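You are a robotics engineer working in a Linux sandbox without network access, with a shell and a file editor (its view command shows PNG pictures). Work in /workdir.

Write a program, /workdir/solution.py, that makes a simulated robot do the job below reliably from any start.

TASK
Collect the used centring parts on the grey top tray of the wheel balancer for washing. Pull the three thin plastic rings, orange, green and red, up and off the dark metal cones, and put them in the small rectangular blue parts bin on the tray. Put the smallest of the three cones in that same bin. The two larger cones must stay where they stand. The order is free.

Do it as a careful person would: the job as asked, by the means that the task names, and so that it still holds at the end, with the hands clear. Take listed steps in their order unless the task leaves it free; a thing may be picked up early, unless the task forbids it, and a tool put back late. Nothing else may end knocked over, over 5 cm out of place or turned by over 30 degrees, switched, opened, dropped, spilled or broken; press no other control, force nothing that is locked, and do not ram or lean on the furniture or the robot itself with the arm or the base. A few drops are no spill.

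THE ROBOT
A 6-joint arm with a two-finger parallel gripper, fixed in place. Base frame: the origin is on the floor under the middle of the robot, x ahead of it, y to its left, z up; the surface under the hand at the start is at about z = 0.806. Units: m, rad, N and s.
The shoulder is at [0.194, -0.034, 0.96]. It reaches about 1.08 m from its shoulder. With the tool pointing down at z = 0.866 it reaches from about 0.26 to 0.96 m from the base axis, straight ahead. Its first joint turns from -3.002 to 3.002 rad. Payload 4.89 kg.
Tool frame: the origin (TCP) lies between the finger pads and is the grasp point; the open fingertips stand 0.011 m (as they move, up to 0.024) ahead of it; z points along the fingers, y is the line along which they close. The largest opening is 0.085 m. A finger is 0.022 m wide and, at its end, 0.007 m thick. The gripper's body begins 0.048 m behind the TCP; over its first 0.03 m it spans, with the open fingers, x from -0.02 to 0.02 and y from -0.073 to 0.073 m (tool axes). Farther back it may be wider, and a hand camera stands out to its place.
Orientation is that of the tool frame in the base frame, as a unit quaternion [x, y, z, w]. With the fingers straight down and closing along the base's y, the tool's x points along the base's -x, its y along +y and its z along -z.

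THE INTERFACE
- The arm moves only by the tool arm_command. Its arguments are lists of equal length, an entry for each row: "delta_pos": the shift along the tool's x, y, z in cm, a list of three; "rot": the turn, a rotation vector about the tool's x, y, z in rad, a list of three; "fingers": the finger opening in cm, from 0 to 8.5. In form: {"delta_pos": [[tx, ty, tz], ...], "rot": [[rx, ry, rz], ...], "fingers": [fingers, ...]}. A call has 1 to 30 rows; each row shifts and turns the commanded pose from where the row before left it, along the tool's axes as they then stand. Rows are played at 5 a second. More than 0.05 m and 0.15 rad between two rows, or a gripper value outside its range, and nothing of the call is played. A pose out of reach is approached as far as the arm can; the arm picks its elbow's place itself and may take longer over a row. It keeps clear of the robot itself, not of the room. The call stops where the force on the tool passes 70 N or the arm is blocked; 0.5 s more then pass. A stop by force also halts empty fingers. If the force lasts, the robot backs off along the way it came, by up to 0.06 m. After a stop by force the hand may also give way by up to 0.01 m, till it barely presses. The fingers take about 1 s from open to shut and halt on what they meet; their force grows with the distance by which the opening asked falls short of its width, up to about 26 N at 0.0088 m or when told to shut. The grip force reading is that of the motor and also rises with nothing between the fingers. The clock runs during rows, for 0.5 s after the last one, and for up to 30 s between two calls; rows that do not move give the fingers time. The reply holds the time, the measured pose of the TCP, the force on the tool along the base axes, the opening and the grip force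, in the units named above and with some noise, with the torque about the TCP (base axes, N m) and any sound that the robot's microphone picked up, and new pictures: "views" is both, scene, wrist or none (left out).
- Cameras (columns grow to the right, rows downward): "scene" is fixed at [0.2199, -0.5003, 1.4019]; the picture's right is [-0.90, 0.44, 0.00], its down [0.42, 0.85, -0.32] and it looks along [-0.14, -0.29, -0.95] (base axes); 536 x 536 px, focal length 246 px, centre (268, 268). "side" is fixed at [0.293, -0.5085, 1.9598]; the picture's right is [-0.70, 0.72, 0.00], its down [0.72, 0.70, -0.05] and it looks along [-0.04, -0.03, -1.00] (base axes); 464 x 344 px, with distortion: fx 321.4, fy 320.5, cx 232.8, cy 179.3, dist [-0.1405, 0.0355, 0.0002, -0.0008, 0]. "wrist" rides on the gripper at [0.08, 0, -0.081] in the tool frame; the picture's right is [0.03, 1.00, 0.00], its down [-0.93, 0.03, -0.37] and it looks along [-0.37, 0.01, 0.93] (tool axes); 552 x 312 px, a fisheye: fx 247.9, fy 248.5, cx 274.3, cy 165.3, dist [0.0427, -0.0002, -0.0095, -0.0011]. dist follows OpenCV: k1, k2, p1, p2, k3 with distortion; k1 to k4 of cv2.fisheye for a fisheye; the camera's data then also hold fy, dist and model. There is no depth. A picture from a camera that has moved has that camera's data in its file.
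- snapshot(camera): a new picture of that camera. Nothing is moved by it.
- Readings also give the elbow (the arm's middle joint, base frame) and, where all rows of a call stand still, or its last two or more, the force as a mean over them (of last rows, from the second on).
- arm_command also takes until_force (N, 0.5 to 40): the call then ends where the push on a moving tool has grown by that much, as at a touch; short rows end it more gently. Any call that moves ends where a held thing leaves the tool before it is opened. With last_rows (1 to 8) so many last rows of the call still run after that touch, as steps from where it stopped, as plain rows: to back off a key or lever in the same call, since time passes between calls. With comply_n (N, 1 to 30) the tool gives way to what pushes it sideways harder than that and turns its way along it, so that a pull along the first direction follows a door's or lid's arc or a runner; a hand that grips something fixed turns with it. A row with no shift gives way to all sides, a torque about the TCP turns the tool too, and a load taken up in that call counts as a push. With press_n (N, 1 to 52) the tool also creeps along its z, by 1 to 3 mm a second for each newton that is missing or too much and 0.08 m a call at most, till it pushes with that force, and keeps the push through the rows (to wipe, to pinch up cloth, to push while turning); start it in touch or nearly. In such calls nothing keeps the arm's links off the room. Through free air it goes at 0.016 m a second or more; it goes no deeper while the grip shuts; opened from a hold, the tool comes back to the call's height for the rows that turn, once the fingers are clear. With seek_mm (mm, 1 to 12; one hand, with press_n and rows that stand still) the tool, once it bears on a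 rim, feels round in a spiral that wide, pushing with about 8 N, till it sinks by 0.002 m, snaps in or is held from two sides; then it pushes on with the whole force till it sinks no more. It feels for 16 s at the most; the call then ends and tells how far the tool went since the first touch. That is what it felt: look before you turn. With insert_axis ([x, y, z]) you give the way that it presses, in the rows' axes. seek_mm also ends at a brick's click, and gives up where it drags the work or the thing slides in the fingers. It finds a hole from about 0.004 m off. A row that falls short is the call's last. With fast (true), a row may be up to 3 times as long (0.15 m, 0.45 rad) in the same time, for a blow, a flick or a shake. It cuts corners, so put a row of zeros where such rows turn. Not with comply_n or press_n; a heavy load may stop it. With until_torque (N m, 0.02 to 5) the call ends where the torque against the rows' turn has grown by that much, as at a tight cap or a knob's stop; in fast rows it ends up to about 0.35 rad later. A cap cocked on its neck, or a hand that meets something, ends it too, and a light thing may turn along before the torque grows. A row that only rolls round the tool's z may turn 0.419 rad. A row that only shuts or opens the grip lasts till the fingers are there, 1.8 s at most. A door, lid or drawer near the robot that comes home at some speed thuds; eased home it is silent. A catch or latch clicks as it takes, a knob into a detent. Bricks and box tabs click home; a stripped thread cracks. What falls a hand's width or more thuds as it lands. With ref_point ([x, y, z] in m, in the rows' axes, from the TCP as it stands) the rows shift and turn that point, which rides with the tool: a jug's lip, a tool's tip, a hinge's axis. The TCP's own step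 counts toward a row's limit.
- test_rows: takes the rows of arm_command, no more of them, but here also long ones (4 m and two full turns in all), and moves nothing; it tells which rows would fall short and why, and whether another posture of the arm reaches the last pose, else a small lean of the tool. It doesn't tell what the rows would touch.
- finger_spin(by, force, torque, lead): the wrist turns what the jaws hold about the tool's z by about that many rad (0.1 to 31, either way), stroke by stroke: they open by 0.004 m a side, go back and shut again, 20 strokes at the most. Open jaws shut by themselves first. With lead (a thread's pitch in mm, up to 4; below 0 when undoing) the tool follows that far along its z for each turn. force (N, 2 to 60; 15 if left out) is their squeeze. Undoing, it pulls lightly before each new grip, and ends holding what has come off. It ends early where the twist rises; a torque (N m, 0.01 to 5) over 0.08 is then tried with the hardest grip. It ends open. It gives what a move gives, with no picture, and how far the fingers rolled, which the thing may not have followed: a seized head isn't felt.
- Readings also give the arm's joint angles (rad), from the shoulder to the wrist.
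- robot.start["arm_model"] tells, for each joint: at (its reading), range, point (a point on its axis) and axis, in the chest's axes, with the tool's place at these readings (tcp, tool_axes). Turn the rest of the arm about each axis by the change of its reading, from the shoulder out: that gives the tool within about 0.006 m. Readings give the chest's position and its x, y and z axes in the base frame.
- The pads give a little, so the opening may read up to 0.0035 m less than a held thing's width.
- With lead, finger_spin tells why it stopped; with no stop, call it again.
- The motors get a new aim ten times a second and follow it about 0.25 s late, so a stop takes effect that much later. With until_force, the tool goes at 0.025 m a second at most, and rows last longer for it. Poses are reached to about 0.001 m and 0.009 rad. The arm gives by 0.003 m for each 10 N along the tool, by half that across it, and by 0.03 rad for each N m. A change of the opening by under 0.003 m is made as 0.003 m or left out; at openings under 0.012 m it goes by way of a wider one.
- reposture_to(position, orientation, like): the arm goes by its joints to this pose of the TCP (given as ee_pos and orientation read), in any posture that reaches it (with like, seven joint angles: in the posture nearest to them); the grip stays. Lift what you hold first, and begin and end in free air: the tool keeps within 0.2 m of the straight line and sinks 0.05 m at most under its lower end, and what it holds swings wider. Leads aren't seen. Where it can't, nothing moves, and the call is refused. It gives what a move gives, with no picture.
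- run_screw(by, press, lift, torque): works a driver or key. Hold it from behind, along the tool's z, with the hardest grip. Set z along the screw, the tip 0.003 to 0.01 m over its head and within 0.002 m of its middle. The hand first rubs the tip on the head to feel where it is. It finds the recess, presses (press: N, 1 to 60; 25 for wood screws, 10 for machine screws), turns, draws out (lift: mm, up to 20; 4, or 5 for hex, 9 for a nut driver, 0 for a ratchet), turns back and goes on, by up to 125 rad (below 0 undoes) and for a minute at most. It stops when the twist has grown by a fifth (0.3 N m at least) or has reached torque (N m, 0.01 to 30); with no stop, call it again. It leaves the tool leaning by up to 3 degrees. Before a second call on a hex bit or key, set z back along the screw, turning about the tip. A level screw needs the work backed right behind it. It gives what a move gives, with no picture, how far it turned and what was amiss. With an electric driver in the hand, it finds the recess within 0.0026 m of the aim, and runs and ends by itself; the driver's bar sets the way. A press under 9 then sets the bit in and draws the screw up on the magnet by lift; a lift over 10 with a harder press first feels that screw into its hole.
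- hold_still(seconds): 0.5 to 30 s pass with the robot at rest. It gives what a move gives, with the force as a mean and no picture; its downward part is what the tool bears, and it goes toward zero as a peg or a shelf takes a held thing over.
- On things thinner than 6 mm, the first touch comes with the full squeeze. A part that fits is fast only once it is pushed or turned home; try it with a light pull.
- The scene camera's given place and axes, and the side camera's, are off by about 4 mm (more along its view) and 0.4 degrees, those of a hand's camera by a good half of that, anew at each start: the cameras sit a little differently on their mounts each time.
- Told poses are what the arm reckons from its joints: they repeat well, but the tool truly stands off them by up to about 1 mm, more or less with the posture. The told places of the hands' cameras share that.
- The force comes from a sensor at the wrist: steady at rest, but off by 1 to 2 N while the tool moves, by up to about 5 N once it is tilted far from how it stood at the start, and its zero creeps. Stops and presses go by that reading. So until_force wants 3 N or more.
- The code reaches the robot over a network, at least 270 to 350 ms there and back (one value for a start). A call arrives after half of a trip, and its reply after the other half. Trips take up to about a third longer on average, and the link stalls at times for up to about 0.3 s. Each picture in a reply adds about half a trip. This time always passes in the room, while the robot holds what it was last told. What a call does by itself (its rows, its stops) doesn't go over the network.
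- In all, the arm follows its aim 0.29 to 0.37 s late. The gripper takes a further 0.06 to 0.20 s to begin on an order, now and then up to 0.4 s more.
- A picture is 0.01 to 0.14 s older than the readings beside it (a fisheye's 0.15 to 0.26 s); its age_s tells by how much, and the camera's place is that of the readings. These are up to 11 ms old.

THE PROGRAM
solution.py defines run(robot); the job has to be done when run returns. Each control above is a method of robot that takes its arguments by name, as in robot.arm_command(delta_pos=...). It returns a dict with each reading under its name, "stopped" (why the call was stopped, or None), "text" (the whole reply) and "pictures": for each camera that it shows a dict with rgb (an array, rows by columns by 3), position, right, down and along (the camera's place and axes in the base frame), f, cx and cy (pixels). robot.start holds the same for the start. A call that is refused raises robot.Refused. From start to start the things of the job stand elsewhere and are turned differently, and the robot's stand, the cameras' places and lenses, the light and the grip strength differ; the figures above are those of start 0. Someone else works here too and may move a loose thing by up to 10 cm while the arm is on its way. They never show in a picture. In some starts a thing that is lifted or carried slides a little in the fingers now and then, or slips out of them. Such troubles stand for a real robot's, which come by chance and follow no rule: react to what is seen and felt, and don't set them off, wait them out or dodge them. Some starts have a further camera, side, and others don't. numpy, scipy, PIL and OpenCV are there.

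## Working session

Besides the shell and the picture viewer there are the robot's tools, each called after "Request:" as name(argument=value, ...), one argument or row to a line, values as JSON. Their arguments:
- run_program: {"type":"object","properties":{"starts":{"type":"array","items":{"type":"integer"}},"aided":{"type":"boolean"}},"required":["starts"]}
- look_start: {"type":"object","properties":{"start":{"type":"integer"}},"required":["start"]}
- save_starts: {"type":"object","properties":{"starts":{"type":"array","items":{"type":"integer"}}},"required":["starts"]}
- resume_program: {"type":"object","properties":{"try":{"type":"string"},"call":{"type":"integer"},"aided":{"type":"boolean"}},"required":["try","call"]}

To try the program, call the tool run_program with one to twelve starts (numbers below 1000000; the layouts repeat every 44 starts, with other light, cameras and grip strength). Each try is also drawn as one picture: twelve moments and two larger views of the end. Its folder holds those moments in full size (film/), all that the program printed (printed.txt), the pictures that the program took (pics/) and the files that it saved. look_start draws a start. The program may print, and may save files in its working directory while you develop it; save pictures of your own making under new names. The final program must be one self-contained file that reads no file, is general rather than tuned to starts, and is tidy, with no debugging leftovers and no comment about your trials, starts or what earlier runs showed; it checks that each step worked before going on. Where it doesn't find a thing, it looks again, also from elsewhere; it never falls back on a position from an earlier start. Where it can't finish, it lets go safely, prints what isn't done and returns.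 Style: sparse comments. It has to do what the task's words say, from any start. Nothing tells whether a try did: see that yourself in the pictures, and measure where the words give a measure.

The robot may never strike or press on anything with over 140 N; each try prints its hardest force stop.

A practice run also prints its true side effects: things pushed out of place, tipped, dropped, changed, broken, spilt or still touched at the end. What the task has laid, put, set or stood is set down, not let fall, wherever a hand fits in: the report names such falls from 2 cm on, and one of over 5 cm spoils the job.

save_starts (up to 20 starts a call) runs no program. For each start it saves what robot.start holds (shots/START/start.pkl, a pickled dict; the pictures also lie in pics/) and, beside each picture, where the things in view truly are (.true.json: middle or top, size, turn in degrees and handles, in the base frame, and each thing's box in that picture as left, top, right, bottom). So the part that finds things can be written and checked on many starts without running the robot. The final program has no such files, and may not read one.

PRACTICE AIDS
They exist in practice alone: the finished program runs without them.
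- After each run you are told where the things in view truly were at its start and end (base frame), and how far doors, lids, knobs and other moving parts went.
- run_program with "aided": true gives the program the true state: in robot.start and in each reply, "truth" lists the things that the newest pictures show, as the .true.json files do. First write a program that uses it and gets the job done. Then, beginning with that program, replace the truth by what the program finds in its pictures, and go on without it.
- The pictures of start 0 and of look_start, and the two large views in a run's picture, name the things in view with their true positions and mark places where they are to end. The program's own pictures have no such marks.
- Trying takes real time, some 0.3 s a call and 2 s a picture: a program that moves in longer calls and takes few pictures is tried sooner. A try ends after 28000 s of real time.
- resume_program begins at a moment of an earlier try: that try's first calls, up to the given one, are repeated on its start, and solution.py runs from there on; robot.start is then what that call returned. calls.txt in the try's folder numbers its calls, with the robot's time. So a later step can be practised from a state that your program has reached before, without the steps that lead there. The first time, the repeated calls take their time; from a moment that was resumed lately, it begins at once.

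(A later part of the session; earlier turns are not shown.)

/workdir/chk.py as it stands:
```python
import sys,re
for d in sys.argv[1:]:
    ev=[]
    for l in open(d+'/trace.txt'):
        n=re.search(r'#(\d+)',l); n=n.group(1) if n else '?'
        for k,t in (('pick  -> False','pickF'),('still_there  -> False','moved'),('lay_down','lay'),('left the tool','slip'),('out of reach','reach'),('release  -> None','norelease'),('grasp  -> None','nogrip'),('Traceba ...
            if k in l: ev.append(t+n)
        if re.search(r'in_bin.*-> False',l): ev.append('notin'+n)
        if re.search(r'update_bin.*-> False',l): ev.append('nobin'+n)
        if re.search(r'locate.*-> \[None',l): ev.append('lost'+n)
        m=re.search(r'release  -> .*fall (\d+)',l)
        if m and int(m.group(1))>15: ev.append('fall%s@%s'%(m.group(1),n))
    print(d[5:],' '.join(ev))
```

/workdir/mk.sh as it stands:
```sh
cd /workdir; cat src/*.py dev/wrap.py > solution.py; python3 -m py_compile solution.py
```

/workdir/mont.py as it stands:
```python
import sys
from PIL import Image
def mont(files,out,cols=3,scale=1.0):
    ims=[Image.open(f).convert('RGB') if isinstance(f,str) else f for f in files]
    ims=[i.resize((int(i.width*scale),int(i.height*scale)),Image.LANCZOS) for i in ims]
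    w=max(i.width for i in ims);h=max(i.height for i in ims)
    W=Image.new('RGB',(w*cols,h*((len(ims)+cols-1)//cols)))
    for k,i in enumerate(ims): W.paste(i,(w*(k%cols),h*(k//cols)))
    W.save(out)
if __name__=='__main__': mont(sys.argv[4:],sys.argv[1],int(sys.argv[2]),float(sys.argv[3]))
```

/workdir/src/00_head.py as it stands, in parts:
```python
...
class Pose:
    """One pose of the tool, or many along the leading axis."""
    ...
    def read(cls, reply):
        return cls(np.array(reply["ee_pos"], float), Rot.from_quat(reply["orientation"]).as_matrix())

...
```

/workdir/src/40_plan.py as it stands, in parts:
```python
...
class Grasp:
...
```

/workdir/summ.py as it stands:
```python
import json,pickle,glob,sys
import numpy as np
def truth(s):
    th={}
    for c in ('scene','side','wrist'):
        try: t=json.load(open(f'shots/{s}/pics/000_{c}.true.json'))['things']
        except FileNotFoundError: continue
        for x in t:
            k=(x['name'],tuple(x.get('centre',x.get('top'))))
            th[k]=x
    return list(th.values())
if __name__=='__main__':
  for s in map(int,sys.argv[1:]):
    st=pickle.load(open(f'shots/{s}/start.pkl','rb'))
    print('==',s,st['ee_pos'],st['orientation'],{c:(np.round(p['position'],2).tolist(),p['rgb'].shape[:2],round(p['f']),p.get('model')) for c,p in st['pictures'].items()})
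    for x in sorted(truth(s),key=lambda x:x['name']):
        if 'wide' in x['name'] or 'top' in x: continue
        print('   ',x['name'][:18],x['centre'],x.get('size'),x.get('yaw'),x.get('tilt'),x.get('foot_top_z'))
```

```bash
cd /workdir && ls runs/023_start37 runs/029_start175 && for d in 023_start37 029_start175 023_start57 023_start41 028_start175; do echo == $d; grep -n "left the tool\|in_bin\|SOUND\|update_bin" runs/$d/trace.txt | cut -c1-200 | grep -A2 "left the tool"; done
```

```text
runs/023_start37:
calls.txt
film
film.png
log.pkl
pics
printed.txt
solution.py
trace.txt

runs/029_start175:
calls.txt
film
film.png
log.pkl
pics
printed.txt
solution.py
trace.txt
== 023_start37
19:   #18 STOP stopped in row 12: the held thing left the tool; the commanded pose is now the measured one [0.1002, -0.8646, 0.924] [0.8, -1.0, -1.2]
20: #20 update_bin [[V20]] -> True Bin([ 0.101 -0.949  0.8  ] y58 s1.002) ERR [-0.9 -1.7] 0.6 (0.0s)
21: #21 update_bin [[V21]] -> True Bin([ 0.097 -0.947  0.8  ] y59 s1.002) ERR [-4.6 -0.4] 1.6 (0.0s)
--
39:   #31 STOP stopped in row 4: the held thing left the tool; the commanded pose is now the measured one [0.1132, -0.9664, 0.931] [0.2, -0.8, -0.7]
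40: #33 update_bin [[V33]] -> True Bin([ 0.101 -0.948  0.8  ] y57 s1.002) ERR [-1.4 -1.4] 0.3 (0.0s)
41:#33 in_bin [orange ring] -> True Part([-0.0138, -0.0207, 0.0082] t0 r31.6)ERR [ 0.6  2.8 -0.1] tilt 180 size [0.058, 0.061, 0.011] (0.1s)
--
71:   #56 STOP stopped in row 8: the held thing left the tool; the commanded pose is now the measured one [0.5356, -0.663, 0.927] [-0.1, -0.4, -0.4]
83:#66 update_bin [[V66]] -> True Bin([ 0.101 -0.947  0.8  ] y57 s1.002) ERR [-0.5  0. ] 0.5 (0.0s)
88: #71 update_bin [[V71]] -> True Bin([ 0.101 -0.947  0.8  ] y58 s1.002) ERR [-0.7 -0.4] 0.8 (0.0s)
== 029_start175
38:   #32 STOP stopped in row 16: the held thing left the tool; the commanded pose is now the measured one [0.1676, -0.8743, 0.9268] [0.5, -0.4, -0.1]
39: #34 update_bin [[V34]] -> True Bin([ 0.137 -0.903  0.804] y142 s0.973) ERR [-1.5  4. ] -0.5 (0.1s)
40: #35 update_bin [[V35]] -> True Bin([ 0.137 -0.905  0.804] y142 s0.973) ERR [-1.4  1.9] 0.1 (0.0s)
--
55:   #44 STOP stopped in row 27: the held thing left the tool; the commanded pose is now the measured one [0.1689, -0.8669, 0.9278] [-0.2, -0.4, -0.2]
56: #46 update_bin [[V46]] -> True Bin([ 0.138 -0.906  0.804] y142 s0.973) ERR [-0.4  0.9] -0.3 (0.0s)
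57: #47 update_bin [[V47]] -> True Bin([ 0.139 -0.907  0.804] y142 s0.973) ERR [1.2 0.3] -0.0 (0.0s)
== 023_start57
20:   #17 STOP stopped in row 5: the held thing left the tool; the commanded pose is now the measured one [0.058, -0.3875, 0.9317] [-0.4, -0.3, 0.0]
34:#27 update_bin [[V27]] -> True Bin([ 0.134 -0.54   0.805] y178 s0.950) ERR [-0.5  0.4] 0.6 (0.0s)
40: #32 update_bin [[V32]] -> True Bin([ 0.134 -0.54   0.805] y178 s0.950) ERR [-1.1  0.4] 0.5 (0.0s)
== 023_start41
58:   #45 STOP stopped in row 5: the held thing left the tool; the commanded pose is now the measured one [0.6226, -0.6291, 0.9426] [0.4, 0.2, -0.1]
70:#55 update_bin [[V55]] -> True Bin([ 0.262 -0.913  0.816] y76 s0.991) ERR [ 1.1 -1.4] -0.2 (0.1s)
76: #60 update_bin [[V60]] -> True Bin([ 0.262 -0.913  0.816] y76 s0.991) ERR [ 0.6 -1. ] -0.3 (0.0s)
--
84:   #67 STOP stopped in row 7: the held thing left the tool; the commanded pose is now the measured one [0.1679, -0.548, 0.8789] [-0.1, 0.1, -5.7]
87:   #69 STOP stopped in row 5: the held thing left the tool; the commanded pose is now the measured one [0.1764, -0.5873, 0.9568] [0.0, -0.1, 0.1]
97:#79 update_bin [[V79]] -> True Bin([ 0.262 -0.912  0.816] y76 s0.991) ERR [ 1.5 -0.2] -0.3 (0.0s)
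103: #85 update_bin [[V85]] -> True Bin([ 0.264 -0.913  0.816] y75 s0.991) ERR [ 2.  -0.5] -0.6 (0.0s)
== 028_start175
20:   #21 STOP stopped in row 14: the held thing left the tool; the commanded pose is now the measured one [0.1624, -0.895, 0.9327] [-0.4, -0.6, -1.1]
21: #23 update_bin [[V23]] -> True Bin([ 0.138 -0.908  0.804] y142 s0.975) ERR [ 0.3 -0.6] 0.1 (0.0s)
22: #24 update_bin [[V24]] -> True Bin([ 0.137 -0.903  0.804] y141 s0.975) ERR [-0.5  4. ] -0.7 (0.0s)
```

```bash
cd /workdir && sh mk.sh && wc -l solution.py
```

```text
1865 solution.py
```

Request:
run_program(
  starts=[1033,1024,1018],
  aided=true,
)

```text
start 1033: the program ran to its end; ended at 250 s after 79 calls; force stops 0; side effects: none; picture: runs/042_start1033/film.png
truly, at the start (base frame, m): hub ring middle [0.444, -0.37, 0.858], turned 126.0 degrees; blue weight bin top [0.099, -0.92, 0.812], turned -2.0 degrees; hub ring middle [0.65, -0.713, 0.858], turned 89.0 degrees; hub ring middle [0.211, -0.613, 0.814], turned -124.0 degrees; blue weight bin middle [0.099, -0.92, 0.846], turned -2.0 degrees; eighty millimetre centring cone middle [0.174, -0.561, 0.831], turned 158.0 degrees; one hundred millimetre centring cone middle [0.447, -0.38, 0.831], turned 21.0 degrees; one hundred twenty millimetre centring cone middle [0.64, -0.715, 0.831], turned -11.0 degrees; wide wheel balancer shaft middle [-0.174, -0.682, 0.709], turned to -0.0 degrees (shut 0.0, open 360.0)
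truly, at the end (base frame, m): blue weight bin top [0.099, -0.92, 0.812], turned -2.0 degrees; hub ring middle [0.099, -0.946, 0.83], turned 90.0 degrees; hub ring middle [0.111, -0.91, 0.817], turned 177.0 degrees; blue weight bin middle [0.099, -0.92, 0.846], turned -2.0 degrees; eighty millimetre centring cone middle [0.098, -0.941, 0.857], turned 155.0 degrees; one hundred millimetre centring cone middle [0.447, -0.38, 0.831], turned 21.0 degrees; one hundred twenty millimetre centring cone middle [0.64, -0.715, 0.831], turned -11.0 degrees; wide wheel balancer clamp switch middle [0.287, -1.072, 0.869], turned to -0.0 degrees (shut 0.0, open 90.0); wide wheel balancer shaft middle [-0.174, -0.682, 0.709], turned to -0.0 degrees (shut 0.0, open 360.0); wide wheel balancer stop button middle [0.416, -1.088, 0.889], slid to -0.0 (shut 0.0, open 0.004)
truly, parts that move: wide wheel balancer shaft turns from 0 (shut) to 360 (open) degrees: -0 at the start, -0 to -0 on the way, -0 at the end; wide wheel balancer distance arm slides from 0 (shut) to 180 (open) mm: -0 at the start, -0 to -0 on the way, -0 at the end; wide wheel balancer start button slides from 0 (shut) to 4 (open) mm: -0 at the start, -0 to -0 on the way, -0 at the end; wide wheel balancer stop button slides from 0 (shut) to 4 (open) mm: -0 at the start, -0 to -0 on the way, -0 at the end; wide wheel balancer clamp switch turns from 0 (shut) to 90 (open) degrees: -0 at the start, -0 to -0 on the way, -0 at the end
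The three rings and the small cone are in the bin.

start 1024: the program ran to its end; ended at 255 s after 80 calls; force stops 0; side effects: none; picture: runs/042_start1024/film.png
truly, at the start (base frame, m): hub ring middle [0.446, 0.322, 0.816], turned -154.0 degrees; blue weight bin top [0.915, 0.018, 0.814], turned -170.0 degrees; hub ring middle [0.77, 0.601, 0.859], turned 50.0 degrees; hub ring middle [0.454, 0.129, 0.838], turned 71.0 degrees; blue weight bin middle [0.915, 0.018, 0.847], turned -170.0 degrees; eighty millimetre centring cone middle [0.435, 0.072, 0.832], turned -168.0 degrees; one hundred millimetre centring cone middle [0.521, 0.213, 0.832], turned 108.0 degrees; one hundred twenty millimetre centring cone middle [0.755, 0.594, 0.832], turned -36.0 degrees; wide wheel balancer distance arm middle [0.38, -0.115, 0.814], slid to -0.0 (shut 0.0, open 0.18)
truly, at the end (base frame, m): hub ring middle [0.906, 0.054, 0.819], turned -18.0 degrees; blue weight bin top [0.915, 0.018, 0.814], turned -171.0 degrees; hub ring middle [0.909, 0.048, 0.829], turned 119.0 degrees; hub ring middle [0.924, -0.005, 0.819], turned -2.0 degrees; blue weight bin middle [0.915, 0.018, 0.847], turned -171.0 degrees; eighty millimetre centring cone middle [0.913, 0.04, 0.856], turned 170.0 degrees; one hundred millimetre centring cone middle [0.521, 0.213, 0.832], turned 108.0 degrees; one hundred twenty millimetre centring cone middle [0.755, 0.594, 0.832], turned -36.0 degrees; wide wheel balancer clamp switch middle [1.085, 0.241, 0.871], turned to -0.0 degrees (shut 0.0, open 90.0); wide wheel balancer stop button middle [1.088, 0.371, 0.891], slid to -0.0 (shut 0.0, open 0.004); wide wheel balancer shaft middle [0.744, -0.257, 0.711],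 turned to -0.0 degrees (shut 0.0, open 360.0)
truly, parts that move: wide wheel balancer distance arm slides from 0 (shut) to 180 (open) mm: -0 at the start, -0 to -0 on the way, -0 at the end; wide wheel balancer clamp switch turns from 0 (shut) to 90 (open) degrees: -0 at the start, -0 to -0 on the way, -0 at the end; wide wheel balancer shaft turns from 0 (shut) to 360 (open) degrees: -0 at the start, -0 to -0 on the way, -0 at the end; wide wheel balancer stop button slides from 0 (shut) to 4 (open) mm: -0 at the start, -0 to -0 on the way, -0 at the end; wide wheel balancer start button slides from 0 (shut) to 4 (open) mm: -0 at the start, -0 to -0 on the way, -0 at the end
The three rings and the small cone are in the bin.

start 1018: the program ran to its end; ended at 283 s after 84 calls; force stops 0; side effects: none; picture: runs/042_start1018/film.png
truly, at the start (base frame, m): hub ring middle [0.722, 0.245, 0.806], turned 108.0 degrees; blue weight bin top [0.911, 0.16, 0.805], turned -4.0 degrees; hub ring middle [0.446, 0.115, 0.848], turned 81.0 degrees; hub ring middle [1.019, -0.276, 0.829], turned 147.0 degrees; blue weight bin middle [0.911, 0.16, 0.836], turned -4.0 degrees; eighty millimetre centring cone middle [0.939, -0.233, 0.822], turned -19.0 degrees; one hundred millimetre centring cone middle [0.661, 0.167, 0.822], turned 101.0 degrees; one hundred twenty millimetre centring cone middle [0.432, 0.113, 0.822], turned 7.0 degrees
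truly, at the end (base frame, m): hub ring middle [0.912, 0.131, 0.816], turned -151.0 degrees; hub ring middle [0.915, 0.147, 0.821], turned 61.0 degrees; hub ring middle [0.915, 0.12, 0.809], turned 159.0 degrees; blue weight bin middle [0.91, 0.166, 0.836], turned -4.0 degrees; eighty millimetre centring cone middle [0.903, 0.204, 0.83], turned 31.0 degrees; one hundred millimetre centring cone middle [0.661, 0.167, 0.822], turned 101.0 degrees; one hundred twenty millimetre centring cone middle [0.432, 0.113, 0.822], turned 7.0 degrees; wide wheel balancer distance arm middle [1.116, -0.365, 0.804], slid to -0.0 (shut 0.0, open 0.18)
truly, parts that move: wide wheel balancer stop button slides from 0 (shut) to 4 (open) mm: -0 at the start, -0 to -0 on the way, -0 at the end; wide wheel balancer start button slides from 0 (shut) to 4 (open) mm: -0 at the start, -0 to -0 on the way, -0 at the end; wide wheel balancer clamp switch turns from 0 (shut) to 90 (open) degrees: -0 at the start, -0 to -0 on the way, -0 at the end; wide wheel balancer distance arm slides from 0 (shut) to 180 (open) mm: -0 at the start, -0 to -0 on the way, -0 at the end; wide wheel balancer shaft turns from 0 (shut) to 360 (open) degrees: -0 at the start, -0 to -0 on the way, -0 at the end
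The three rings and the small cone are in the bin.
```

```bash
cd /workdir && cp final_v1.py solution.py; python3 chk.py runs/042_start1033 runs/042_start1024 runs/042_start1018; cut -c1-190 runs/042_start1033/trace.txt | sed -n 10,62p
```

```text
042_start1033 slip20 slip30
042_start1024 slip21 slip30 pickF33
042_start1018 slip36
#13 locate [orange ring] -> [Part([0.2128, -0.611, 0.8161] t2 r29.9) [V12 V13]] ERR [1.8 2.  2.1] tilt 180 size [0.054, 0.057, 0.01] (0.4s)
 #13 see_ring [green ring [V12 V13] [ 0.213 -0.611  0.816] 0.1600] -> [None 0.0000]  (0.0s)
 #13 see_ring [red ring [V12 V13] [ 0.213 -0.611  0.816] 0.1600] -> [Part([0.1962, -0.583, 0.8765] t79 r42.3) 0.2963]  (0.2s)
#13 neighbours  -> [Part([0.1737, -0.561, 0.831] t0 r38.9) Bin([ 0.1   -0.921  0.809] y-1 s0.981)] tray [ 382.7 -704.5] 6210.4 (0.6s)
#13 grasp  -> Grasp(Pose([ 0.201 -0.631  0.835] l0) o28 held Part([0.0, 0.0231, 0.021] t0 r29.9) c0.12)  (0.1s)
 #14 still_there  -> True  (0.0s)
 #16 feel  -> True off [ 0.4  0.3 -0. ] (0.0s)
 #17 grip [0.0000] -> True w 0.0124 F [-0.8  -0.53  0.95] (0.0s)
#19 pick  -> True w 0.0124 F [-0.1  -0.45 -0.37] (0.1s)
#19 release  -> Release(Pose([ 0.084 -0.936  0.839] l12) fall 6)  (0.3s)
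   #20 STOP stopped in row 16: the held thing left the tool; the commanded pose is now the measured one [0.1392, -0.7947, 0.9349] [0.0, 0.0, 0.1]
 #22 see_ring [orange ring [V22] [ 0.161 -0.805  0.829] 0.2000] -> [Part([0.181, -0.7633, 0.8257] t7 r28.9) 1.2500]  (0.1s)
 #23 see_ring [orange ring [V22 V23] [ 0.181 -0.763  0.826] 0.0500] -> [Part([0.1802, -0.7631, 0.8166] t3 r29.8) 1.2500]  (0.2s)
#23 locate [orange ring] -> [Part([0.1802, -0.7631, 0.8166] t3 r29.8) [V22 V23]] ERR [ -31.8 -150.1  -27.4] tilt 180 size [0.054, 0.057, 0.01] (0.4s)
 #23 see_ring [green ring [V22 V23] [ 0.18  -0.763  0.817] 0.1600] -> [None 0.0000]  (0.0s)
 #23 see_ring [red ring [V22 V23] [ 0.18  -0.763  0.817] 0.1600] -> [None 0.0000]  (0.0s)
 #23 update_bin [[V22 V23]] -> True Bin([ 0.099 -0.922  0.809] y-1 s0.981) ERR [-0.2 -1.7] 0.7 (0.1s)
#23 neighbours  -> [Bin([ 0.1   -0.921  0.809] y-1 s0.981)] tray [ 381.7 -704.4] 6212.3 (0.5s)
#23 grasp  -> Grasp(Pose([ 0.192 -0.743  0.835] l0) o28 held Part([-0.0, -0.023, 0.021] t0 r29.8) c0.13)  (0.1s)
 #24 still_there  -> True  (0.0s)
 #26 feel  -> True off [-0.2 -0.2 -1. ] (0.0s)
 #27 grip [0.0000] -> True w 0.0040 F [-0.21 -0.39  0.45] (0.0s)
#29 pick  -> True w 0.0040 F [ 0.   -0.86 -0.3 ] (0.1s)
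#29 release  -> Release(Pose([ 0.09  -0.937  0.839] l12) fall 6)  (0.2s)
   #30 STOP stopped in row 12: the held thing left the tool; the commanded pose is now the measured one [0.0909, -0.9323, 0.9331] [0.0, -0.1, -0.4]
 #32 update_bin [[V32]] -> True Bin([ 0.099 -0.921  0.809] y-1 s0.981) ERR [ 0.2 -1.3] 0.8 (0.0s)
#32 in_bin [orange ring] -> True Part([0.0144, 0.0134, 0.0079] t0 r29.7)ERR [ -66.1 -145.2  -28. ] tilt 180 size [0.054, 0.057, 0.01] (0.1s)
 #33 see_ring [green ring [V33] [ 0.456 -0.372  0.839] 0.2000] -> [Part([0.4451, -0.3722, 0.8484] t57 r37.5) 1.2500]  (0.1s)
 #34 see_ring [green ring [V33 V34] [ 0.445 -0.372  0.848] 0.0500] -> [Part([0.4457, -0.3726, 0.8593] t3 r35.8) 1.2500]  (0.2s)
#34 locate [green ring] -> [Part([0.4457, -0.3726, 0.8593] t3 r35.8) [V33 V34]] ERR [ 1.7 -2.6  1.3] tilt 0 size [0.065, 0.068, 0.01] (0.4s)
 #34 see_ring [red ring [V33 V34] [ 0.446 -0.373  0.859] 0.1600] -> [None 0.0000]  (0.0s)
#34 neighbours  -> [Part([0.4473, -0.3805, 0.8309] t0 r48.5) Bin([ 0.099 -0.921  0.809] y-1 s0.981)] tray [ 382.7 -705.6] 6212.9 (0.6s)
#34 grasp  -> Grasp(Pose([ 0.446 -0.344  0.879] l0) o28 held Part([0.0, -0.029, 0.021] t0 r35.8) c0.12)  (0.2s)
 #35 still_there  -> True  (0.0s)
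 #37 feel  -> True off [-0.4 -0.   0. ] (0.0s)
 #38 grip [0.0000] -> True w 0.0040 F [-0.22 -0.26  0.78] (0.0s)
#40 pick  -> True w 0.0040 F [-0.34 -0.22  0.06] (0.1s)
#40 release  -> Release(Pose([ 0.09  -0.915  0.848] l6) fall 4)  (0.2s)
#41 view_with_load  -> V41 Part([0.0014, -0.0262, 0.0221] t5 r35.8) w 0.0040 ERR [-352.3 -574.6   55.1] tilt 0 size [0.065, 0.068, 0.01] (0.1s)
#41 update_bin [[V41]] -> True Bin([ 0.099 -0.921  0.809] y-1 s0.981) ERR [ 0.3 -1.2] 0.9 (0.0s)
#41 release  -> Release(Pose([ 0.102 -0.932  0.851] l12) fall 5)  (0.2s)
   #43 STOP stopped in row 18: the force on the tool changed by as much as was asked; the commanded pose now lies on the r [0.1016, -0.9321, 0.8534] [0.6, -0.3, 0.5]
 #43 feel  -> False off [-0.3  0.1  5.6] (0.0s)
 #44 grip [0.0160] -> True w 0.0160 F [ 0.5  -0.23  0.45] (0.0s)
#45 set_down  -> None  (0.0s)
 #46 update_bin [[V46]] -> True Bin([ 0.099 -0.921  0.809] y-1 s0.981) ERR [ 0.4 -1.4] 0.8 (0.0s)
#46 in_bin [green ring] -> True Part([-0.0034, -0.0419, 0.0078] t0 r35.7)ERR [ 2.2 -6.2 -6.1] tilt 11 size [0.065, 0.068, 0.01] (0.1s)
 #47 see_ring [red ring [V47] [ 0.663 -0.723  0.839] 0.2000] -> [Part([0.6534, -0.7181, 0.8535] t1 r40.1) 1.2500]  (0.1s)
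 #49 see_ring [red ring [V47 V49] [ 0.653 -0.718  0.853] 0.0500] -> [Part([0.6503, -0.7166, 0.8593] t2 r38.8) 1.2500]  (0.2s)
#49 locate [red ring] -> [Part([0.6503, -0.7166, 0.8593] t2 r38.8) [V47 V49]] ERR [ 0.3 -3.6  1.3] tilt 0 size [0.07, 0.074, 0.01] (0.5s)
#49 neighbours  -> [Part([0.6412, -0.7156, 0.8311] t0 r58.8) Bin([ 0.099 -0.921  0.809] y-1 s0.981)] tray [ 381.8 -705.4] 6216.3 (0.4s)
#49 grasp  -> Grasp(Pose([ 0.65  -0.682  0.879] l8) o28 held Part([0.0, 0.032, 0.021] t0 r38.8) c0.19)  (0.1s)
 #50 still_there  -> True  (0.0s)
```

```bash
cd /workdir && python3 - <<'E'
import pickle,numpy as np
L=pickle.load(open('runs/042_start1033/log.pkl','rb'))
for r in L[14:22]:
    print(r['n'],r['clock'],r['ee_pos'],r['width'],r['grip_force'],r['contact_force'],[(x['centre'],x['tilt']) for x in r['truth'] if x['name']=='hub ring' and x['size'][0]<0.06])
E
grep -h "grip \[0.0000\]" runs/02[3-9]_*/trace.txt runs/03*/trace.txt runs/042*/trace.txt | awk '{print $7}' | sort | uniq -c | tr '\n' ';'
```

```text
14 50.5 [0.2011, -0.6314, 0.9212] 0.028 0.0 [-0.5, -0.3, 0.8] [([0.211, -0.613, 0.814], 180)]
15 52.9 [0.2011, -0.6313, 0.8951] 0.028 0.0 [0.1, -0.3, 1.0] [([0.211, -0.613, 0.814], 180)]
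16 57.6 [0.2016, -0.6308, 0.835] 0.028 0.1 [-0.5, -0.4, 1.0] [([0.211, -0.613, 0.814], 180)]
17 60.1 [0.2014, -0.6308, 0.8351] 0.0124 88.5 [-1.0, -0.5, 1.2] [([0.212, -0.613, 0.814], 180)]
18 62.7 [0.2012, -0.6308, 0.8655] 0.0124 88.4 [-0.5, -0.5, -0.3] [([0.212, -0.613, 0.844], 180)]
19 64.2 [0.2012, -0.6308, 0.8654] 0.0124 89.2 [0.3, -0.5, -0.4] [([0.212, -0.613, 0.844], 180)]
20 68.6 [0.1392, -0.7947, 0.9349] 0.0 60.2 [0.0, 0.0, 0.1] []
21 70.7 [0.1391, -0.7948, 0.9347] 0.0 70.8 [0.1, 0.2, -0.2] []
      8 0.0000;      2 0.0028;      2 0.0029;     11 0.0035;      9 0.0036;      1 0.0038;      7 0.0039;     21 0.0040;      7 0.0041;      6 0.0043;      6 0.0044;      1 0.0045;      1 0.0054;      1 0.0056;      1 0.0067;      1 0.0075;      1 0.0080;      1 0.0088;      2 0.0092;      3 0.0097;      1 0.0099;      1 0.0101;      2 0.0105;      2 0.0108;      2 0.0109;      6 0.0112;      6 0.0115;      1 0.0116;      1 0.0117;      1 0.0118;      5 0.0120;      1 0.0121;      1 0.0122;      6 0.0123;      3 0.0124;      6 0.0125;      1 0.0128;      1 0.0131;      1 0.0132;      1 0.0175;      2 0.0176;      1 0.0177;      1 0.0179;      5 0.0180;      1 0.0181;      2 0.0183;      3 0.0184;      3 0.0185;      5 0.0187;      9 0.0188;      7 0.0189;      2 0.0190;      2 0.0191;      5 0.0192;      2 0.0195;      1 0.0197;      1 0.0229;      1 0.0241;      1 0.0420;      1 0.0432;
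```

```bash
cd /workdir && python3 - <<'E'
import glob,re
for f in sorted(glob.glob('runs/02[3-9]_*/trace.txt')+glob.glob('runs/0[34]*/trace.txt')):
    name=None; out=[]
    for l in open(f):
        m=re.search(r'locate \[(\w+)',l)
        if m: name=m.group(1)
        m=re.search(r'grasp  -> Grasp\(Pose\(\[.*\] l(\d+)\) o(\d+) held Part\(\[(.*)\] t(\d+)',l)
        if m: g='l%s t%s'%(m.group(1),m.group(4))
        m=re.search(r'grip \[0.0000\] -> \w+ w ([\d.]+)',l)
        if m and name!='small': out.append('%s:%.1f(%s)'%(name[0],1e3*float(m.group(1)),g))
    print(f[5:-10],' '.join(out))
E
```

```text
023_start35 o:12.1(l0 t0) g:3.9(l0 t0) r:3.9(l0 t0)
023_start36 o:4.1(l0 t0) g:10.9(l0 t0) r:4.1(l0 t0)
023_start37 o:4.3(l0 t0) o:4.3(l0 t0) g:11.5(l24 t30) r:4.3(l0 t0) r:4.3(l0 t0)
023_start39 o:4.0(l0 t0) g:4.0(l0 t0) r:4.0(l0 t0)
023_start40 o:4.1(l0 t0) g:4.4(l7 t50) r:4.1(l0 t0)
023_start41 o:7.5(l60 t30) g:5.4(l49 t40) r:4.4(l0 t0) r:4.4(l35 t10)
023_start43 
023_start50 o:12.4(l20 t20) g:11.6(l0 t0) r:11.2(l0 t0)
023_start56 o:12.5(l28 t20) g:3.9(l0 t0) r:4.4(l10 t10)
023_start57 o:4.0(l20 t20) o:10.5(l20 t20) g:4.0(l0 t0) r:4.0(l0 t0)
023_start58 o:10.5(l0 t0) g:3.9(l0 t0) r:3.5(l0 t0)
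023_start66 o:8.8(l1 t0) g:12.3(l46 t0) g:3.5(l0 t0) r:3.5(l0 t0)
027_start43 o:9.2(l0 t0)
027_start67 o:12.0(l0 t0)
027_start70 o:4.0(l0 t0)
027_start73 o:12.0(l0 t0)
027_start76 o:3.6(l0 t0)
027_start83 o:4.1(l0 t0)
028_start107 o:3.5(l0 t0) o:9.7(l0 t0) g:10.1(l0 t0) r:12.5(l0 t0)
028_start131 o:10.8(l0 t0) g:3.6(l0 t0) r:3.6(l0 t0)
028_start175 o:3.5(l4 t0) o:11.5(l0 t0) g:12.5(l0 t0) r:3.5(l0 t0)
028_start45 o:4.0(l0 t0) g:12.0(l0 t0) r:4.0(l0 t0)
028_start49 o:11.8(l10 t10) g:4.1(l0 t0) r:4.1(l0 t0)
028_start52 o:9.9(l0 t0) g:3.9(l0 t0) r:3.9(l0 t0)
028_start53 o:4.0(l0 t0) g:4.0(l0 t0) r:4.0(l13 t10)
028_start61 o:3.8(l0 t0) g:12.2(l0 t0) r:6.7(l0 t0)
028_start62 o:4.0(l0 t0) g:12.5(l0 t0) r:4.0(l0 t0)
028_start63 o:12.3(l0 t0) g:3.5(l0 t0) r:11.5(l0 t0)
028_start87 o:9.2(l0 t0) g:12.5(l0 t0) r:3.6(l0 t0)
028_start92 o:4.4(l40 t50) g:13.1(l41 t10) r:12.3(l0 t0)
029_start14 o:11.2(l0 t0) g:3.6(l0 t0) r:3.6(l0 t0)
029_start175 g:3.5(l0 t0) g:3.5(l0 t0) g:11.5(l0 t0) r:11.5(l0 t0) r:10.9(l0 t0)
029_start20 o:9.7(l41 t50) o:9.7(l8 t90) o:12.5(l0 t0) g:11.7(l38 t20) r:3.9(l0 t0)
029_start42 o:4.4(l0 t0) g:3.6(l0 t0) r:8.0(l0 t0)
029_start43 o:3.6(l0 t0) g:12.3(l0 t0) r:12.0(l0 t0)
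029_start69 o:10.8(l59 t30) g:12.3(l0 t0) r:4.0(l0 t0)
036_start175 o:3.5(l0 t0) g:3.5(l0 t0) r:11.2(l0 t0)
036_start500013 o:11.5(l31 t30) g:5.6(l36 t20) r:4.5(l0 t0)
036_start5001 o:4.0(l0 t0) g:0.0(l0 t0) g:4.0(l0 t0) r:12.4(l0 t0)
036_start777715 o:11.2(l0 t0) g:3.6(l0 t0) r:11.2(l0 t0)
042_start1018 o:4.0(l61 t30) g:12.0(l0 t0) g:4.0(l0 t0) r:12.3(l0 t0)
042_start1024 o:4.3(l26 t20) g:4.3(l0 t0) g:11.2(l0 t0) r:13.2(l10 t10)
042_start1033 o:12.4(l0 t0) o:4.0(l0 t0) g:4.0(l0 t0) r:12.8(l8 t0)
```

```bash
cd /workdir && cat > dev/diag.py <<'E'
import numpy as np
from scipy.spatial.transform import Rotation as Rot
def run(robot):
    r=robot.start
    print(r['clock'],r['ee_pos'],r['width'],r.get('stopped'))
    R=Rot.from_quat(r['orientation']).as_matrix()
    for x in r.get("truth") or []:
        if 'ring' in x['name']: print(x['centre'],x['tilt'],np.round(1e3*R.T@(np.array(x['centre'])-r['ee_pos']),1))
E
cp dev/diag.py solution.py
```

```text
(no output)
```

Request:
resume_program(
  try="038_start1033",
  call=30,
  aided=true,
)

```text
start 1033: the program ran to its end; ended at 101 s after 0 calls; force stops 0; side effects: weights18 is still touched; picture: runs/043_start1033/film.png
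truly, at the start (base frame, m): hub ring middle [0.444, -0.37, 0.858], turned 126.0 degrees; blue weight bin top [0.099, -0.92, 0.812], turned -2.0 degrees; hub ring middle [0.65, -0.713, 0.858], turned 89.0 degrees; hub ring middle [0.211, -0.613, 0.814], turned -124.0 degrees; blue weight bin middle [0.099, -0.92, 0.846], turned -2.0 degrees; eighty millimetre centring cone middle [0.174, -0.561, 0.831], turned 158.0 degrees; one hundred millimetre centring cone middle [0.447, -0.38, 0.831], turned 21.0 degrees; one hundred twenty millimetre centring cone middle [0.64, -0.715, 0.831], turned -11.0 degrees; wide wheel balancer shaft middle [-0.174, -0.682, 0.709], turned to -0.0 degrees (shut 0.0, open 360.0)
truly, at the end (base frame, m): hub ring middle [0.448, -0.37, 0.888], turned 120.0 degrees; blue weight bin top [0.099, -0.92, 0.812], turned -2.0 degrees; hub ring middle [0.65, -0.713, 0.858], turned 89.0 degrees; hub ring middle [0.094, -0.965, 0.817], turned -78.0 degrees; blue weight bin middle [0.099, -0.92, 0.846], turned -2.0 degrees; eighty millimetre centring cone middle [0.174, -0.561, 0.831], turned 158.0 degrees; one hundred millimetre centring cone middle [0.447, -0.38, 0.831], turned 21.0 degrees; one hundred twenty millimetre centring cone middle [0.64, -0.715, 0.831], turned -11.0 degrees
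truly, parts that move: wide wheel balancer shaft turns from 0 (shut) to 360 (open) degrees: -0 at the start, -0 to -0 on the way, -0 at the end; wide wheel balancer distance arm slides from 0 (shut) to 180 (open) mm: -0 at the start, -0 to -0 on the way, -0 at the end; wide wheel balancer start button slides from 0 (shut) to 4 (open) mm: -0 at the start, -0 to -0 on the way, -0 at the end; wide wheel balancer stop button slides from 0 (shut) to 4 (open) mm: -0 at the start, -0 to -0 on the way, -0 at the end; wide wheel balancer clamp switch turns from 0 (shut) to 90 (open) degrees: -0 at the start, -0 to -0 on the way, -0 at the end
100.8 [0.4604, -0.3982, 0.9086] 0.004 None
[0.448, -0.37, 0.888] 0 [  3.1 -30.6  20.6]
[0.65, -0.713, 0.858] 0 [  7.8 367.4  50.5]
[0.094, -0.965, 0.817] 0 [-600.2  309.8   87.7]
[0.174, -0.561, 0.831] 0 [-329.9   -1.    75.5]
[0.447, -0.38, 0.831] 0 [ -3.1 -22.4  77.6]
[0.64, -0.715, 0.831] 0 [ -2.1 364.2  77.4]
```

```bash
cd /workdir && cp final_v1.py solution.py && md5sum solution.py && cat src/00_head.py
```

```text
b02c8bad22749eb98bfbbd2ed60b5ce1  solution.py
"""Puts the three hub rings and the smallest centring cone into the blue bin on the balancer's tray."""
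from dataclasses import dataclass, replace
from functools import cached_property, lru_cache
from itertools import product

import cv2
import numpy as np
from scipy.optimize import least_squares, minimize
from scipy.spatial.transform import Rotation as Rot

UP = np.array([0.0, 0.0, 1.0])


# ---------------------------------------------------------------- geometry

def unit(v):
    v = np.asarray(v, float)
    return v / (np.linalg.norm(v, axis=-1, keepdims=True) + 1e-12)


def wrap(a):
    return (a + np.pi) % (2 * np.pi) - np.pi


def heading(a):
    return np.stack([np.cos(a), np.sin(a), np.zeros_like(a)], -1)


def turn(axis, angle):
    return Rot.from_rotvec(np.asarray(axis, float) * angle).as_matrix()


def angle_between(a, b):
    return np.arccos(np.clip(np.sum(unit(a) * unit(b), -1), -1, 1))


def frame(z, x=None):
    """Axes with the given z, and x as near as possible to the given one."""
    z = unit(z)
    x = np.eye(3)[np.argmin(abs(z))] if x is None else np.asarray(x, float)
    x = unit(x - z * (x @ z))
    return np.column_stack([x, np.cross(z, x), z])


def circle(centre, axis, radius, n):
    return centre + radius * heading(np.arange(n) * 2 * np.pi / n) @ frame(axis).T


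def lattice(*values):
    return np.stack(np.meshgrid(*values, indexing="ij"), -1).reshape(-1, len(values))


def dot(a, b):
    return np.sum(a * b, -1)


def excess(value, limit):
    return np.maximum(value - limit, 0)


def mm(length):
    return int(round(1000 * length))


def flat_distance(a, b):
    return np.linalg.norm((np.asarray(a) - b)[..., :2], axis=-1)


def box_distance(pts, low, high):
    d = np.maximum(np.subtract(low, pts), np.subtract(pts, high))
    return np.linalg.norm(np.maximum(d, 0), axis=-1) + np.minimum(d.max(-1), 0)


def polygon_distance(a, b, corners):
    """Signed distance of the points (a, b) from a convex polygon that is listed anticlockwise."""
    best, inside = np.inf, True
    for (a0, b0), (a1, b1) in zip(corners, corners[1:] + corners[:1]):
        da, db = a1 - a0, b1 - b0
        t = np.clip(((a - a0) * da + (b - b0) * db) / (da * da + db * db), 0, 1)
        best = np.minimum(best, (a - a0 - t * da) ** 2 + (b - b0 - t * db) ** 2)
        inside = inside & (da * (b - b0) - db * (a - a0) > 0)
    return np.sqrt(best) * np.where(inside, -1, 1)


def climb(score, start, steps, evaluations=250):
    """Local maximum of score near start, and its value."""
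    start, steps = np.asarray(start, float), np.asarray(steps, float)
    n = len(start)
    options = dict(initial_simplex=np.vstack([np.zeros(n), np.eye(n)]),
                   xatol=0.02, fatol=np.inf, maxfev=evaluations)
    best = minimize(lambda u: -score(start + u * steps), np.zeros(n), method="Nelder-Mead", options=options)
    return start + best.x * steps, -best.fun


def sample(image, px):
    """Values of an image at fractional pixels, zero outside it."""
    flat = px.reshape(-1, 2).astype(np.float32)
    padded = np.vstack([flat, np.zeros((-len(flat) % 256, 2), np.float32)]).reshape(-1, 256, 2)
    values = cv2.remap(image, padded, None, cv2.INTER_LINEAR)
    return values.reshape((-1,) + image.shape[2:])[:len(flat)].reshape(px.shape[:-1] + image.shape[2:])


@dataclass
class Pose:
    """One pose of the tool, or many along the leading axis."""
    p: np.ndarray
    R: np.ndarray

    @classmethod
    def read(cls, reply):
        return cls(np.array(reply["ee_pos"], float), Rot.from_quat(reply["orientation"]).as_matrix())

    @classmethod
    def from_axes(cls, p, y, z):
        return cls(p, np.stack([np.cross(y, z), y, z], -1))

    def __getitem__(self, index):
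        return Pose(self.p[index], self.R[index])

    @property
    def lean(self):
        return np.arccos(np.clip(-self.R[..., 2, 2], -1, 1))

    def world(self, pts):
        return pts @ np.swapaxes(self.R, -1, -2) + self.p[..., None, :]

    def shifted(self, by):
        return Pose(self.p + by, self.R)

    def backed(self, by):
        return self.shifted(-by * self.R[..., 2])

    def carry(self, part):
        return part.moved(self.p, self.R)

    def in_hand(self, part):
        return part.moved(-self.R.T @ self.p, self.R.T)

    def line_to(self, goal, step=0.04):
        """Evenly spaced poses, one for each row of a straight move."""
        spin = Rot.from_matrix(self.R.T @ goal.R).as_rotvec()
        n = int(max(np.linalg.norm(goal.p - self.p) / step, np.linalg.norm(spin) / 0.14)) + 1
        return [Pose(self.p + t * (goal.p - self.p), self.R @ turn(spin, t)) for t in np.arange(1, n + 1) / n]

    def path_through(self, stops, step):
        return [pose for a, b in zip([self] + stops, stops) for pose in a.line_to(b, step)]
```

```bash
cd /workdir && cat t_held.py; cat load.py; grep -n "^def \|^class " src/20_vision.py; sed -n '/^def fit_ring/,/^def [a-eg-z]/p' src/20_vision.py
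```

```text
from load import *
L=pickle.load(open(sys.argv[1]+'/log.pkl','rb'))
for r in L:
    if 'ee_pos' in r and r.get('truth'):
        P=Pose(np.array(r['ee_pos']),Rot.from_quat(r['orientation']).as_matrix())
        for x in r['truth']:
            if x['name']=='hub ring' and np.linalg.norm(P.p-x['centre'])<0.06:
                print(r.get('n'),r['width'],x['size'],'in hand',np.round(1e3*(x['centre']-P.p)@P.R,1),'yaw rel',round(np.degrees(wrap(np.radians(x['yaw'])-np.arctan2(P.R[1,1],P.R[0,1])))),x['tilt'], bool(r.get('pictures')))
import glob,os,sys,pickle,json,time
os.chdir('/workdir')
from summ import truth
from mont import mont
from PIL import Image
for f in sorted(glob.glob('/workdir/src/*.py')): exec(compile(open(f).read(),f,'exec'))
np.set_printoptions(precision=4,suppress=True,linewidth=200)
def st(s): return pickle.load(open(f'/workdir/shots/{s}/start.pkl','rb'))
def gam(im,g=0.6): return (255*(np.clip(im,0,255)/255.)**g).astype(np.uint8)
def named(T):
    T=[x for x in T if 'top' not in x]; o={}
    for n,x in zip(('orange ring','green ring','red ring'),sorted([x for x in T if x['name']=='hub ring'],key=lambda x:x['size'][0])): o[n]=x
    for x in T:
        for k,n in (('eighty','small cone'),('hundred mill','middle cone'),('twenty','large cone'),('bin','bin')):
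            if k in x['name']: o[n]=x
    return o
import re
def runlog(d):
    L=pickle.load(open(d+'/log.pkl','rb')); by={r['n']:r for r in L}
    t=[l for l in open(d+'/trace.txt') if ' calibrate ' in l][0]
    a=re.findall(r'array\(\[([^\]]*)\]',t); mount=np.array(eval(a[0]))/1e3
    tray=Tray(np.array(eval(a[1])),float(re.search(r'yaw=np.float64\(([^)]*)',t).group(1)))
    m=re.search(r"match_colours.*'wrist': ([-\d.]+)",open(d+'/trace.txt').read()); cast=float(m.group(1)) if m else 0
    def V(n):
        v=View(by[n],'wrist',mount[:3]); v.read_colours(tray,cast); v.n=n; return v
    return by,V,tray,mount
9:class View:
127:def curve_normals(px):
132:def fit_mount(replies):
148:def tray_likeness(tray, view):
161:def find_tray(views):
197:def fit_tray(tray, views, wide=True):
231:def tray_map(tray, z, cell):
237:def peaks(values, grid, count, apart):
246:def colour_spots(views, tray, hues, size, least_area, count=1):
255:def warm_cast(views, tray):
267:def bare_places(views, tray, radius):
283:def ring_pixels(view, hues, near, within, on_tray=True):
297:def circle_misses(view, rays, centre, axis, radius, n=32):
308:def tipped(axis, lean):
312:def ring_agreement(name, ring, view, on_tray=True):
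324:def fit_ring(name, guess, views, any_way=False, on_tray=True, within=0.065, trust=(0.05, 0.03, 3, 0.003)):
346:def cone_contours(cone, view):
363:def cone_score(cone, views, shifts=np.zeros((1, 3)), reach=1.2):
374:def fit_upright_cone(names, foot, views, scale=USUAL_SCALE, span=0.016):
389:def fit_fallen_cone(name, foot, views, scale):
415:def outline_score(cone, views):
419:def bore_contrast(cone, view):
429:def dark_spots(views, tray, z, size, count, near=None, within=np.inf):
449:def find_cones(views, tray, near=None, within=np.inf, scale=USUAL_SCALE):
466:def busy_spots(views, tray, count, near=None, within=np.inf):
482:def find_fallen_cone(name, views, tray, near, within, scale):
493:class BinSight:
519:def fit_bin(guess, views, any_way=False, sized=False):
544:def find_in_bin(name, tub, view, radii):
def fit_ring(name, guess, views, any_way=False, on_tray=True, within=0.065, trust=(0.05, 0.03, 3, 0.003)):
    """The ring closest to the rays of its colour. trust: likely errors of the guess's place, height, axis, radius."""
    sets = [(v, ring_pixels(v, HUES[name], guess.centre, within, on_tray)[0]) for v in views]
    sets = [(v, rays) for v, rays in sets if len(rays) >= 8]
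    if not sets:
        return None
    spread = np.repeat(trust, (2, 1, 2, 1))

    def solve(axis, start, count):
        def residuals(q):
            pose = (guess.centre + q[:3], tipped(axis, q[3:5]), guess.radius + q[5])
            misses = np.hstack([circle_misses(v, rays[:count], *pose) * v.range_to(guess.centre) for v, rays in sets])
            return np.hstack([np.sqrt(np.log1p((misses / 0.005) ** 2) * 100 / len(misses)), q / spread])
        return least_squares(residuals, start, x_scale=[1, 1, 1, 30, 30, 1], max_nfev=15, xtol=1e-3, ftol=1e-4), axis

    axes = [guess.axis] + (list(unit(heading(np.arange(6) * np.pi / 3) + 0.6 * UP)) if any_way else [])
    best, axis = min((solve(a, np.zeros(6), 70) for a in axes), key=lambda s: s[0].cost)
    q = solve(axis, best.x, 400)[0].x
    axis = tipped(axis, q[3:5])
    return Part.ring(name, guess.centre + q[:3], axis * np.sign(axis[2] + 1e-9), guess.radius + q[5])


def cone_contours(cone, view):
```

```bash
cd /workdir && cat > t_slide2.py <<'E'
from load import *
rows=[]
for f in sorted(glob.glob('runs/02[3-9]_*/trace.txt')+glob.glob('runs/0[34]*/trace.txt')):
    d=f[:-10]
    if not any('view_with_load' in l for l in open(f)): continue
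    L=pickle.load(open(d+'/log.pkl','rb')); by={r['n']:r for r in L}
    for l in open(f):
        m=re.search(r'locate \[(\w+)',l)
        if m: name=m.group(1)
        m=re.search(r'grasp  -> Grasp.*held Part\((\[.*\]) t(\d+)',l)
        if m: g=np.array(eval(m.group(1))); gt=int(m.group(2))
        m=re.search(r'#(\d+) view_with_load  -> V\d+ Part\((\[.*\]) t(\d+) r([\d.]+)\) w ([\d.]+)',l)
        if m and name!='small':
            r=by[int(m.group(1))]; P=Pose.read(r); e=np.array(eval(m.group(2)))
            t=[(np.array(x['centre'])-P.p)@P.R for x in r.get('truth') or [] if x['name']=='hub ring' and np.linalg.norm(P.p-x['centre'])<0.06]
            if t: rows.append((1e3*(t[0][2]-g[2]),1e3*(e[2]-g[2]),d[5:],m.group(1),name,gt,m.group(3),m.group(5)))
rows.sort()
for r in rows:
    if abs(r[0])>2 or abs(r[1])>2: print('%.1f %.1f'%r[:2],*r[2:])
a=np.array([r[:2] for r in rows]); print(len(a),(a[:,1]-a[:,0]).mean(),(a[:,1]-a[:,0]).std())
E
python3 t_slide2.py
```

```text
-3.6 0.1 029_start175 92 red 0 5 0.0035
-2.9 -0.7 029_start175 57 green 0 3 0.0112
-2.8 0.0 036_start175 34 green 0 7 0.0035
-2.5 -0.4 028_start175 33 orange 0 1 0.0109
-2.5 1.1 028_start175 47 green 0 4 0.0125
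-2.3 -0.5 023_start56 17 orange 20 15 0.0125
-2.0 -0.1 036_start175 49 red 0 5 0.0035
0.1 -2.1 028_start61 50 red 0 3 0.0067
2.1 1.1 036_start500013 24 orange 30 29 0.0109
2.5 -0.3 028_start92 21 orange 50 48 0.0044
2.7 0.3 028_start92 35 green 10 12 0.0131
3.8 -0.2 029_start69 20 orange 30 43 0.0108
5.3 1.7 036_start500013 52 red 0 3 0.0045
6.1 0.0 023_start41 17 orange 30 30 0.0044
11.6 4.9 023_start41 31 green 40 28 0.0044
14.0 2.3 042_start1018 22 orange 30 33 0.0040
16.0 6.7 023_start41 55 red 10 11 0.0044
104 -0.09421893721871129 2.21067293348017
```

```bash
cd /workdir && md5sum solution.py final_v1.py
```

```text
b02c8bad22749eb98bfbbd2ed60b5ce1  solution.py
b02c8bad22749eb98bfbbd2ed60b5ce1  final_v1.py
```

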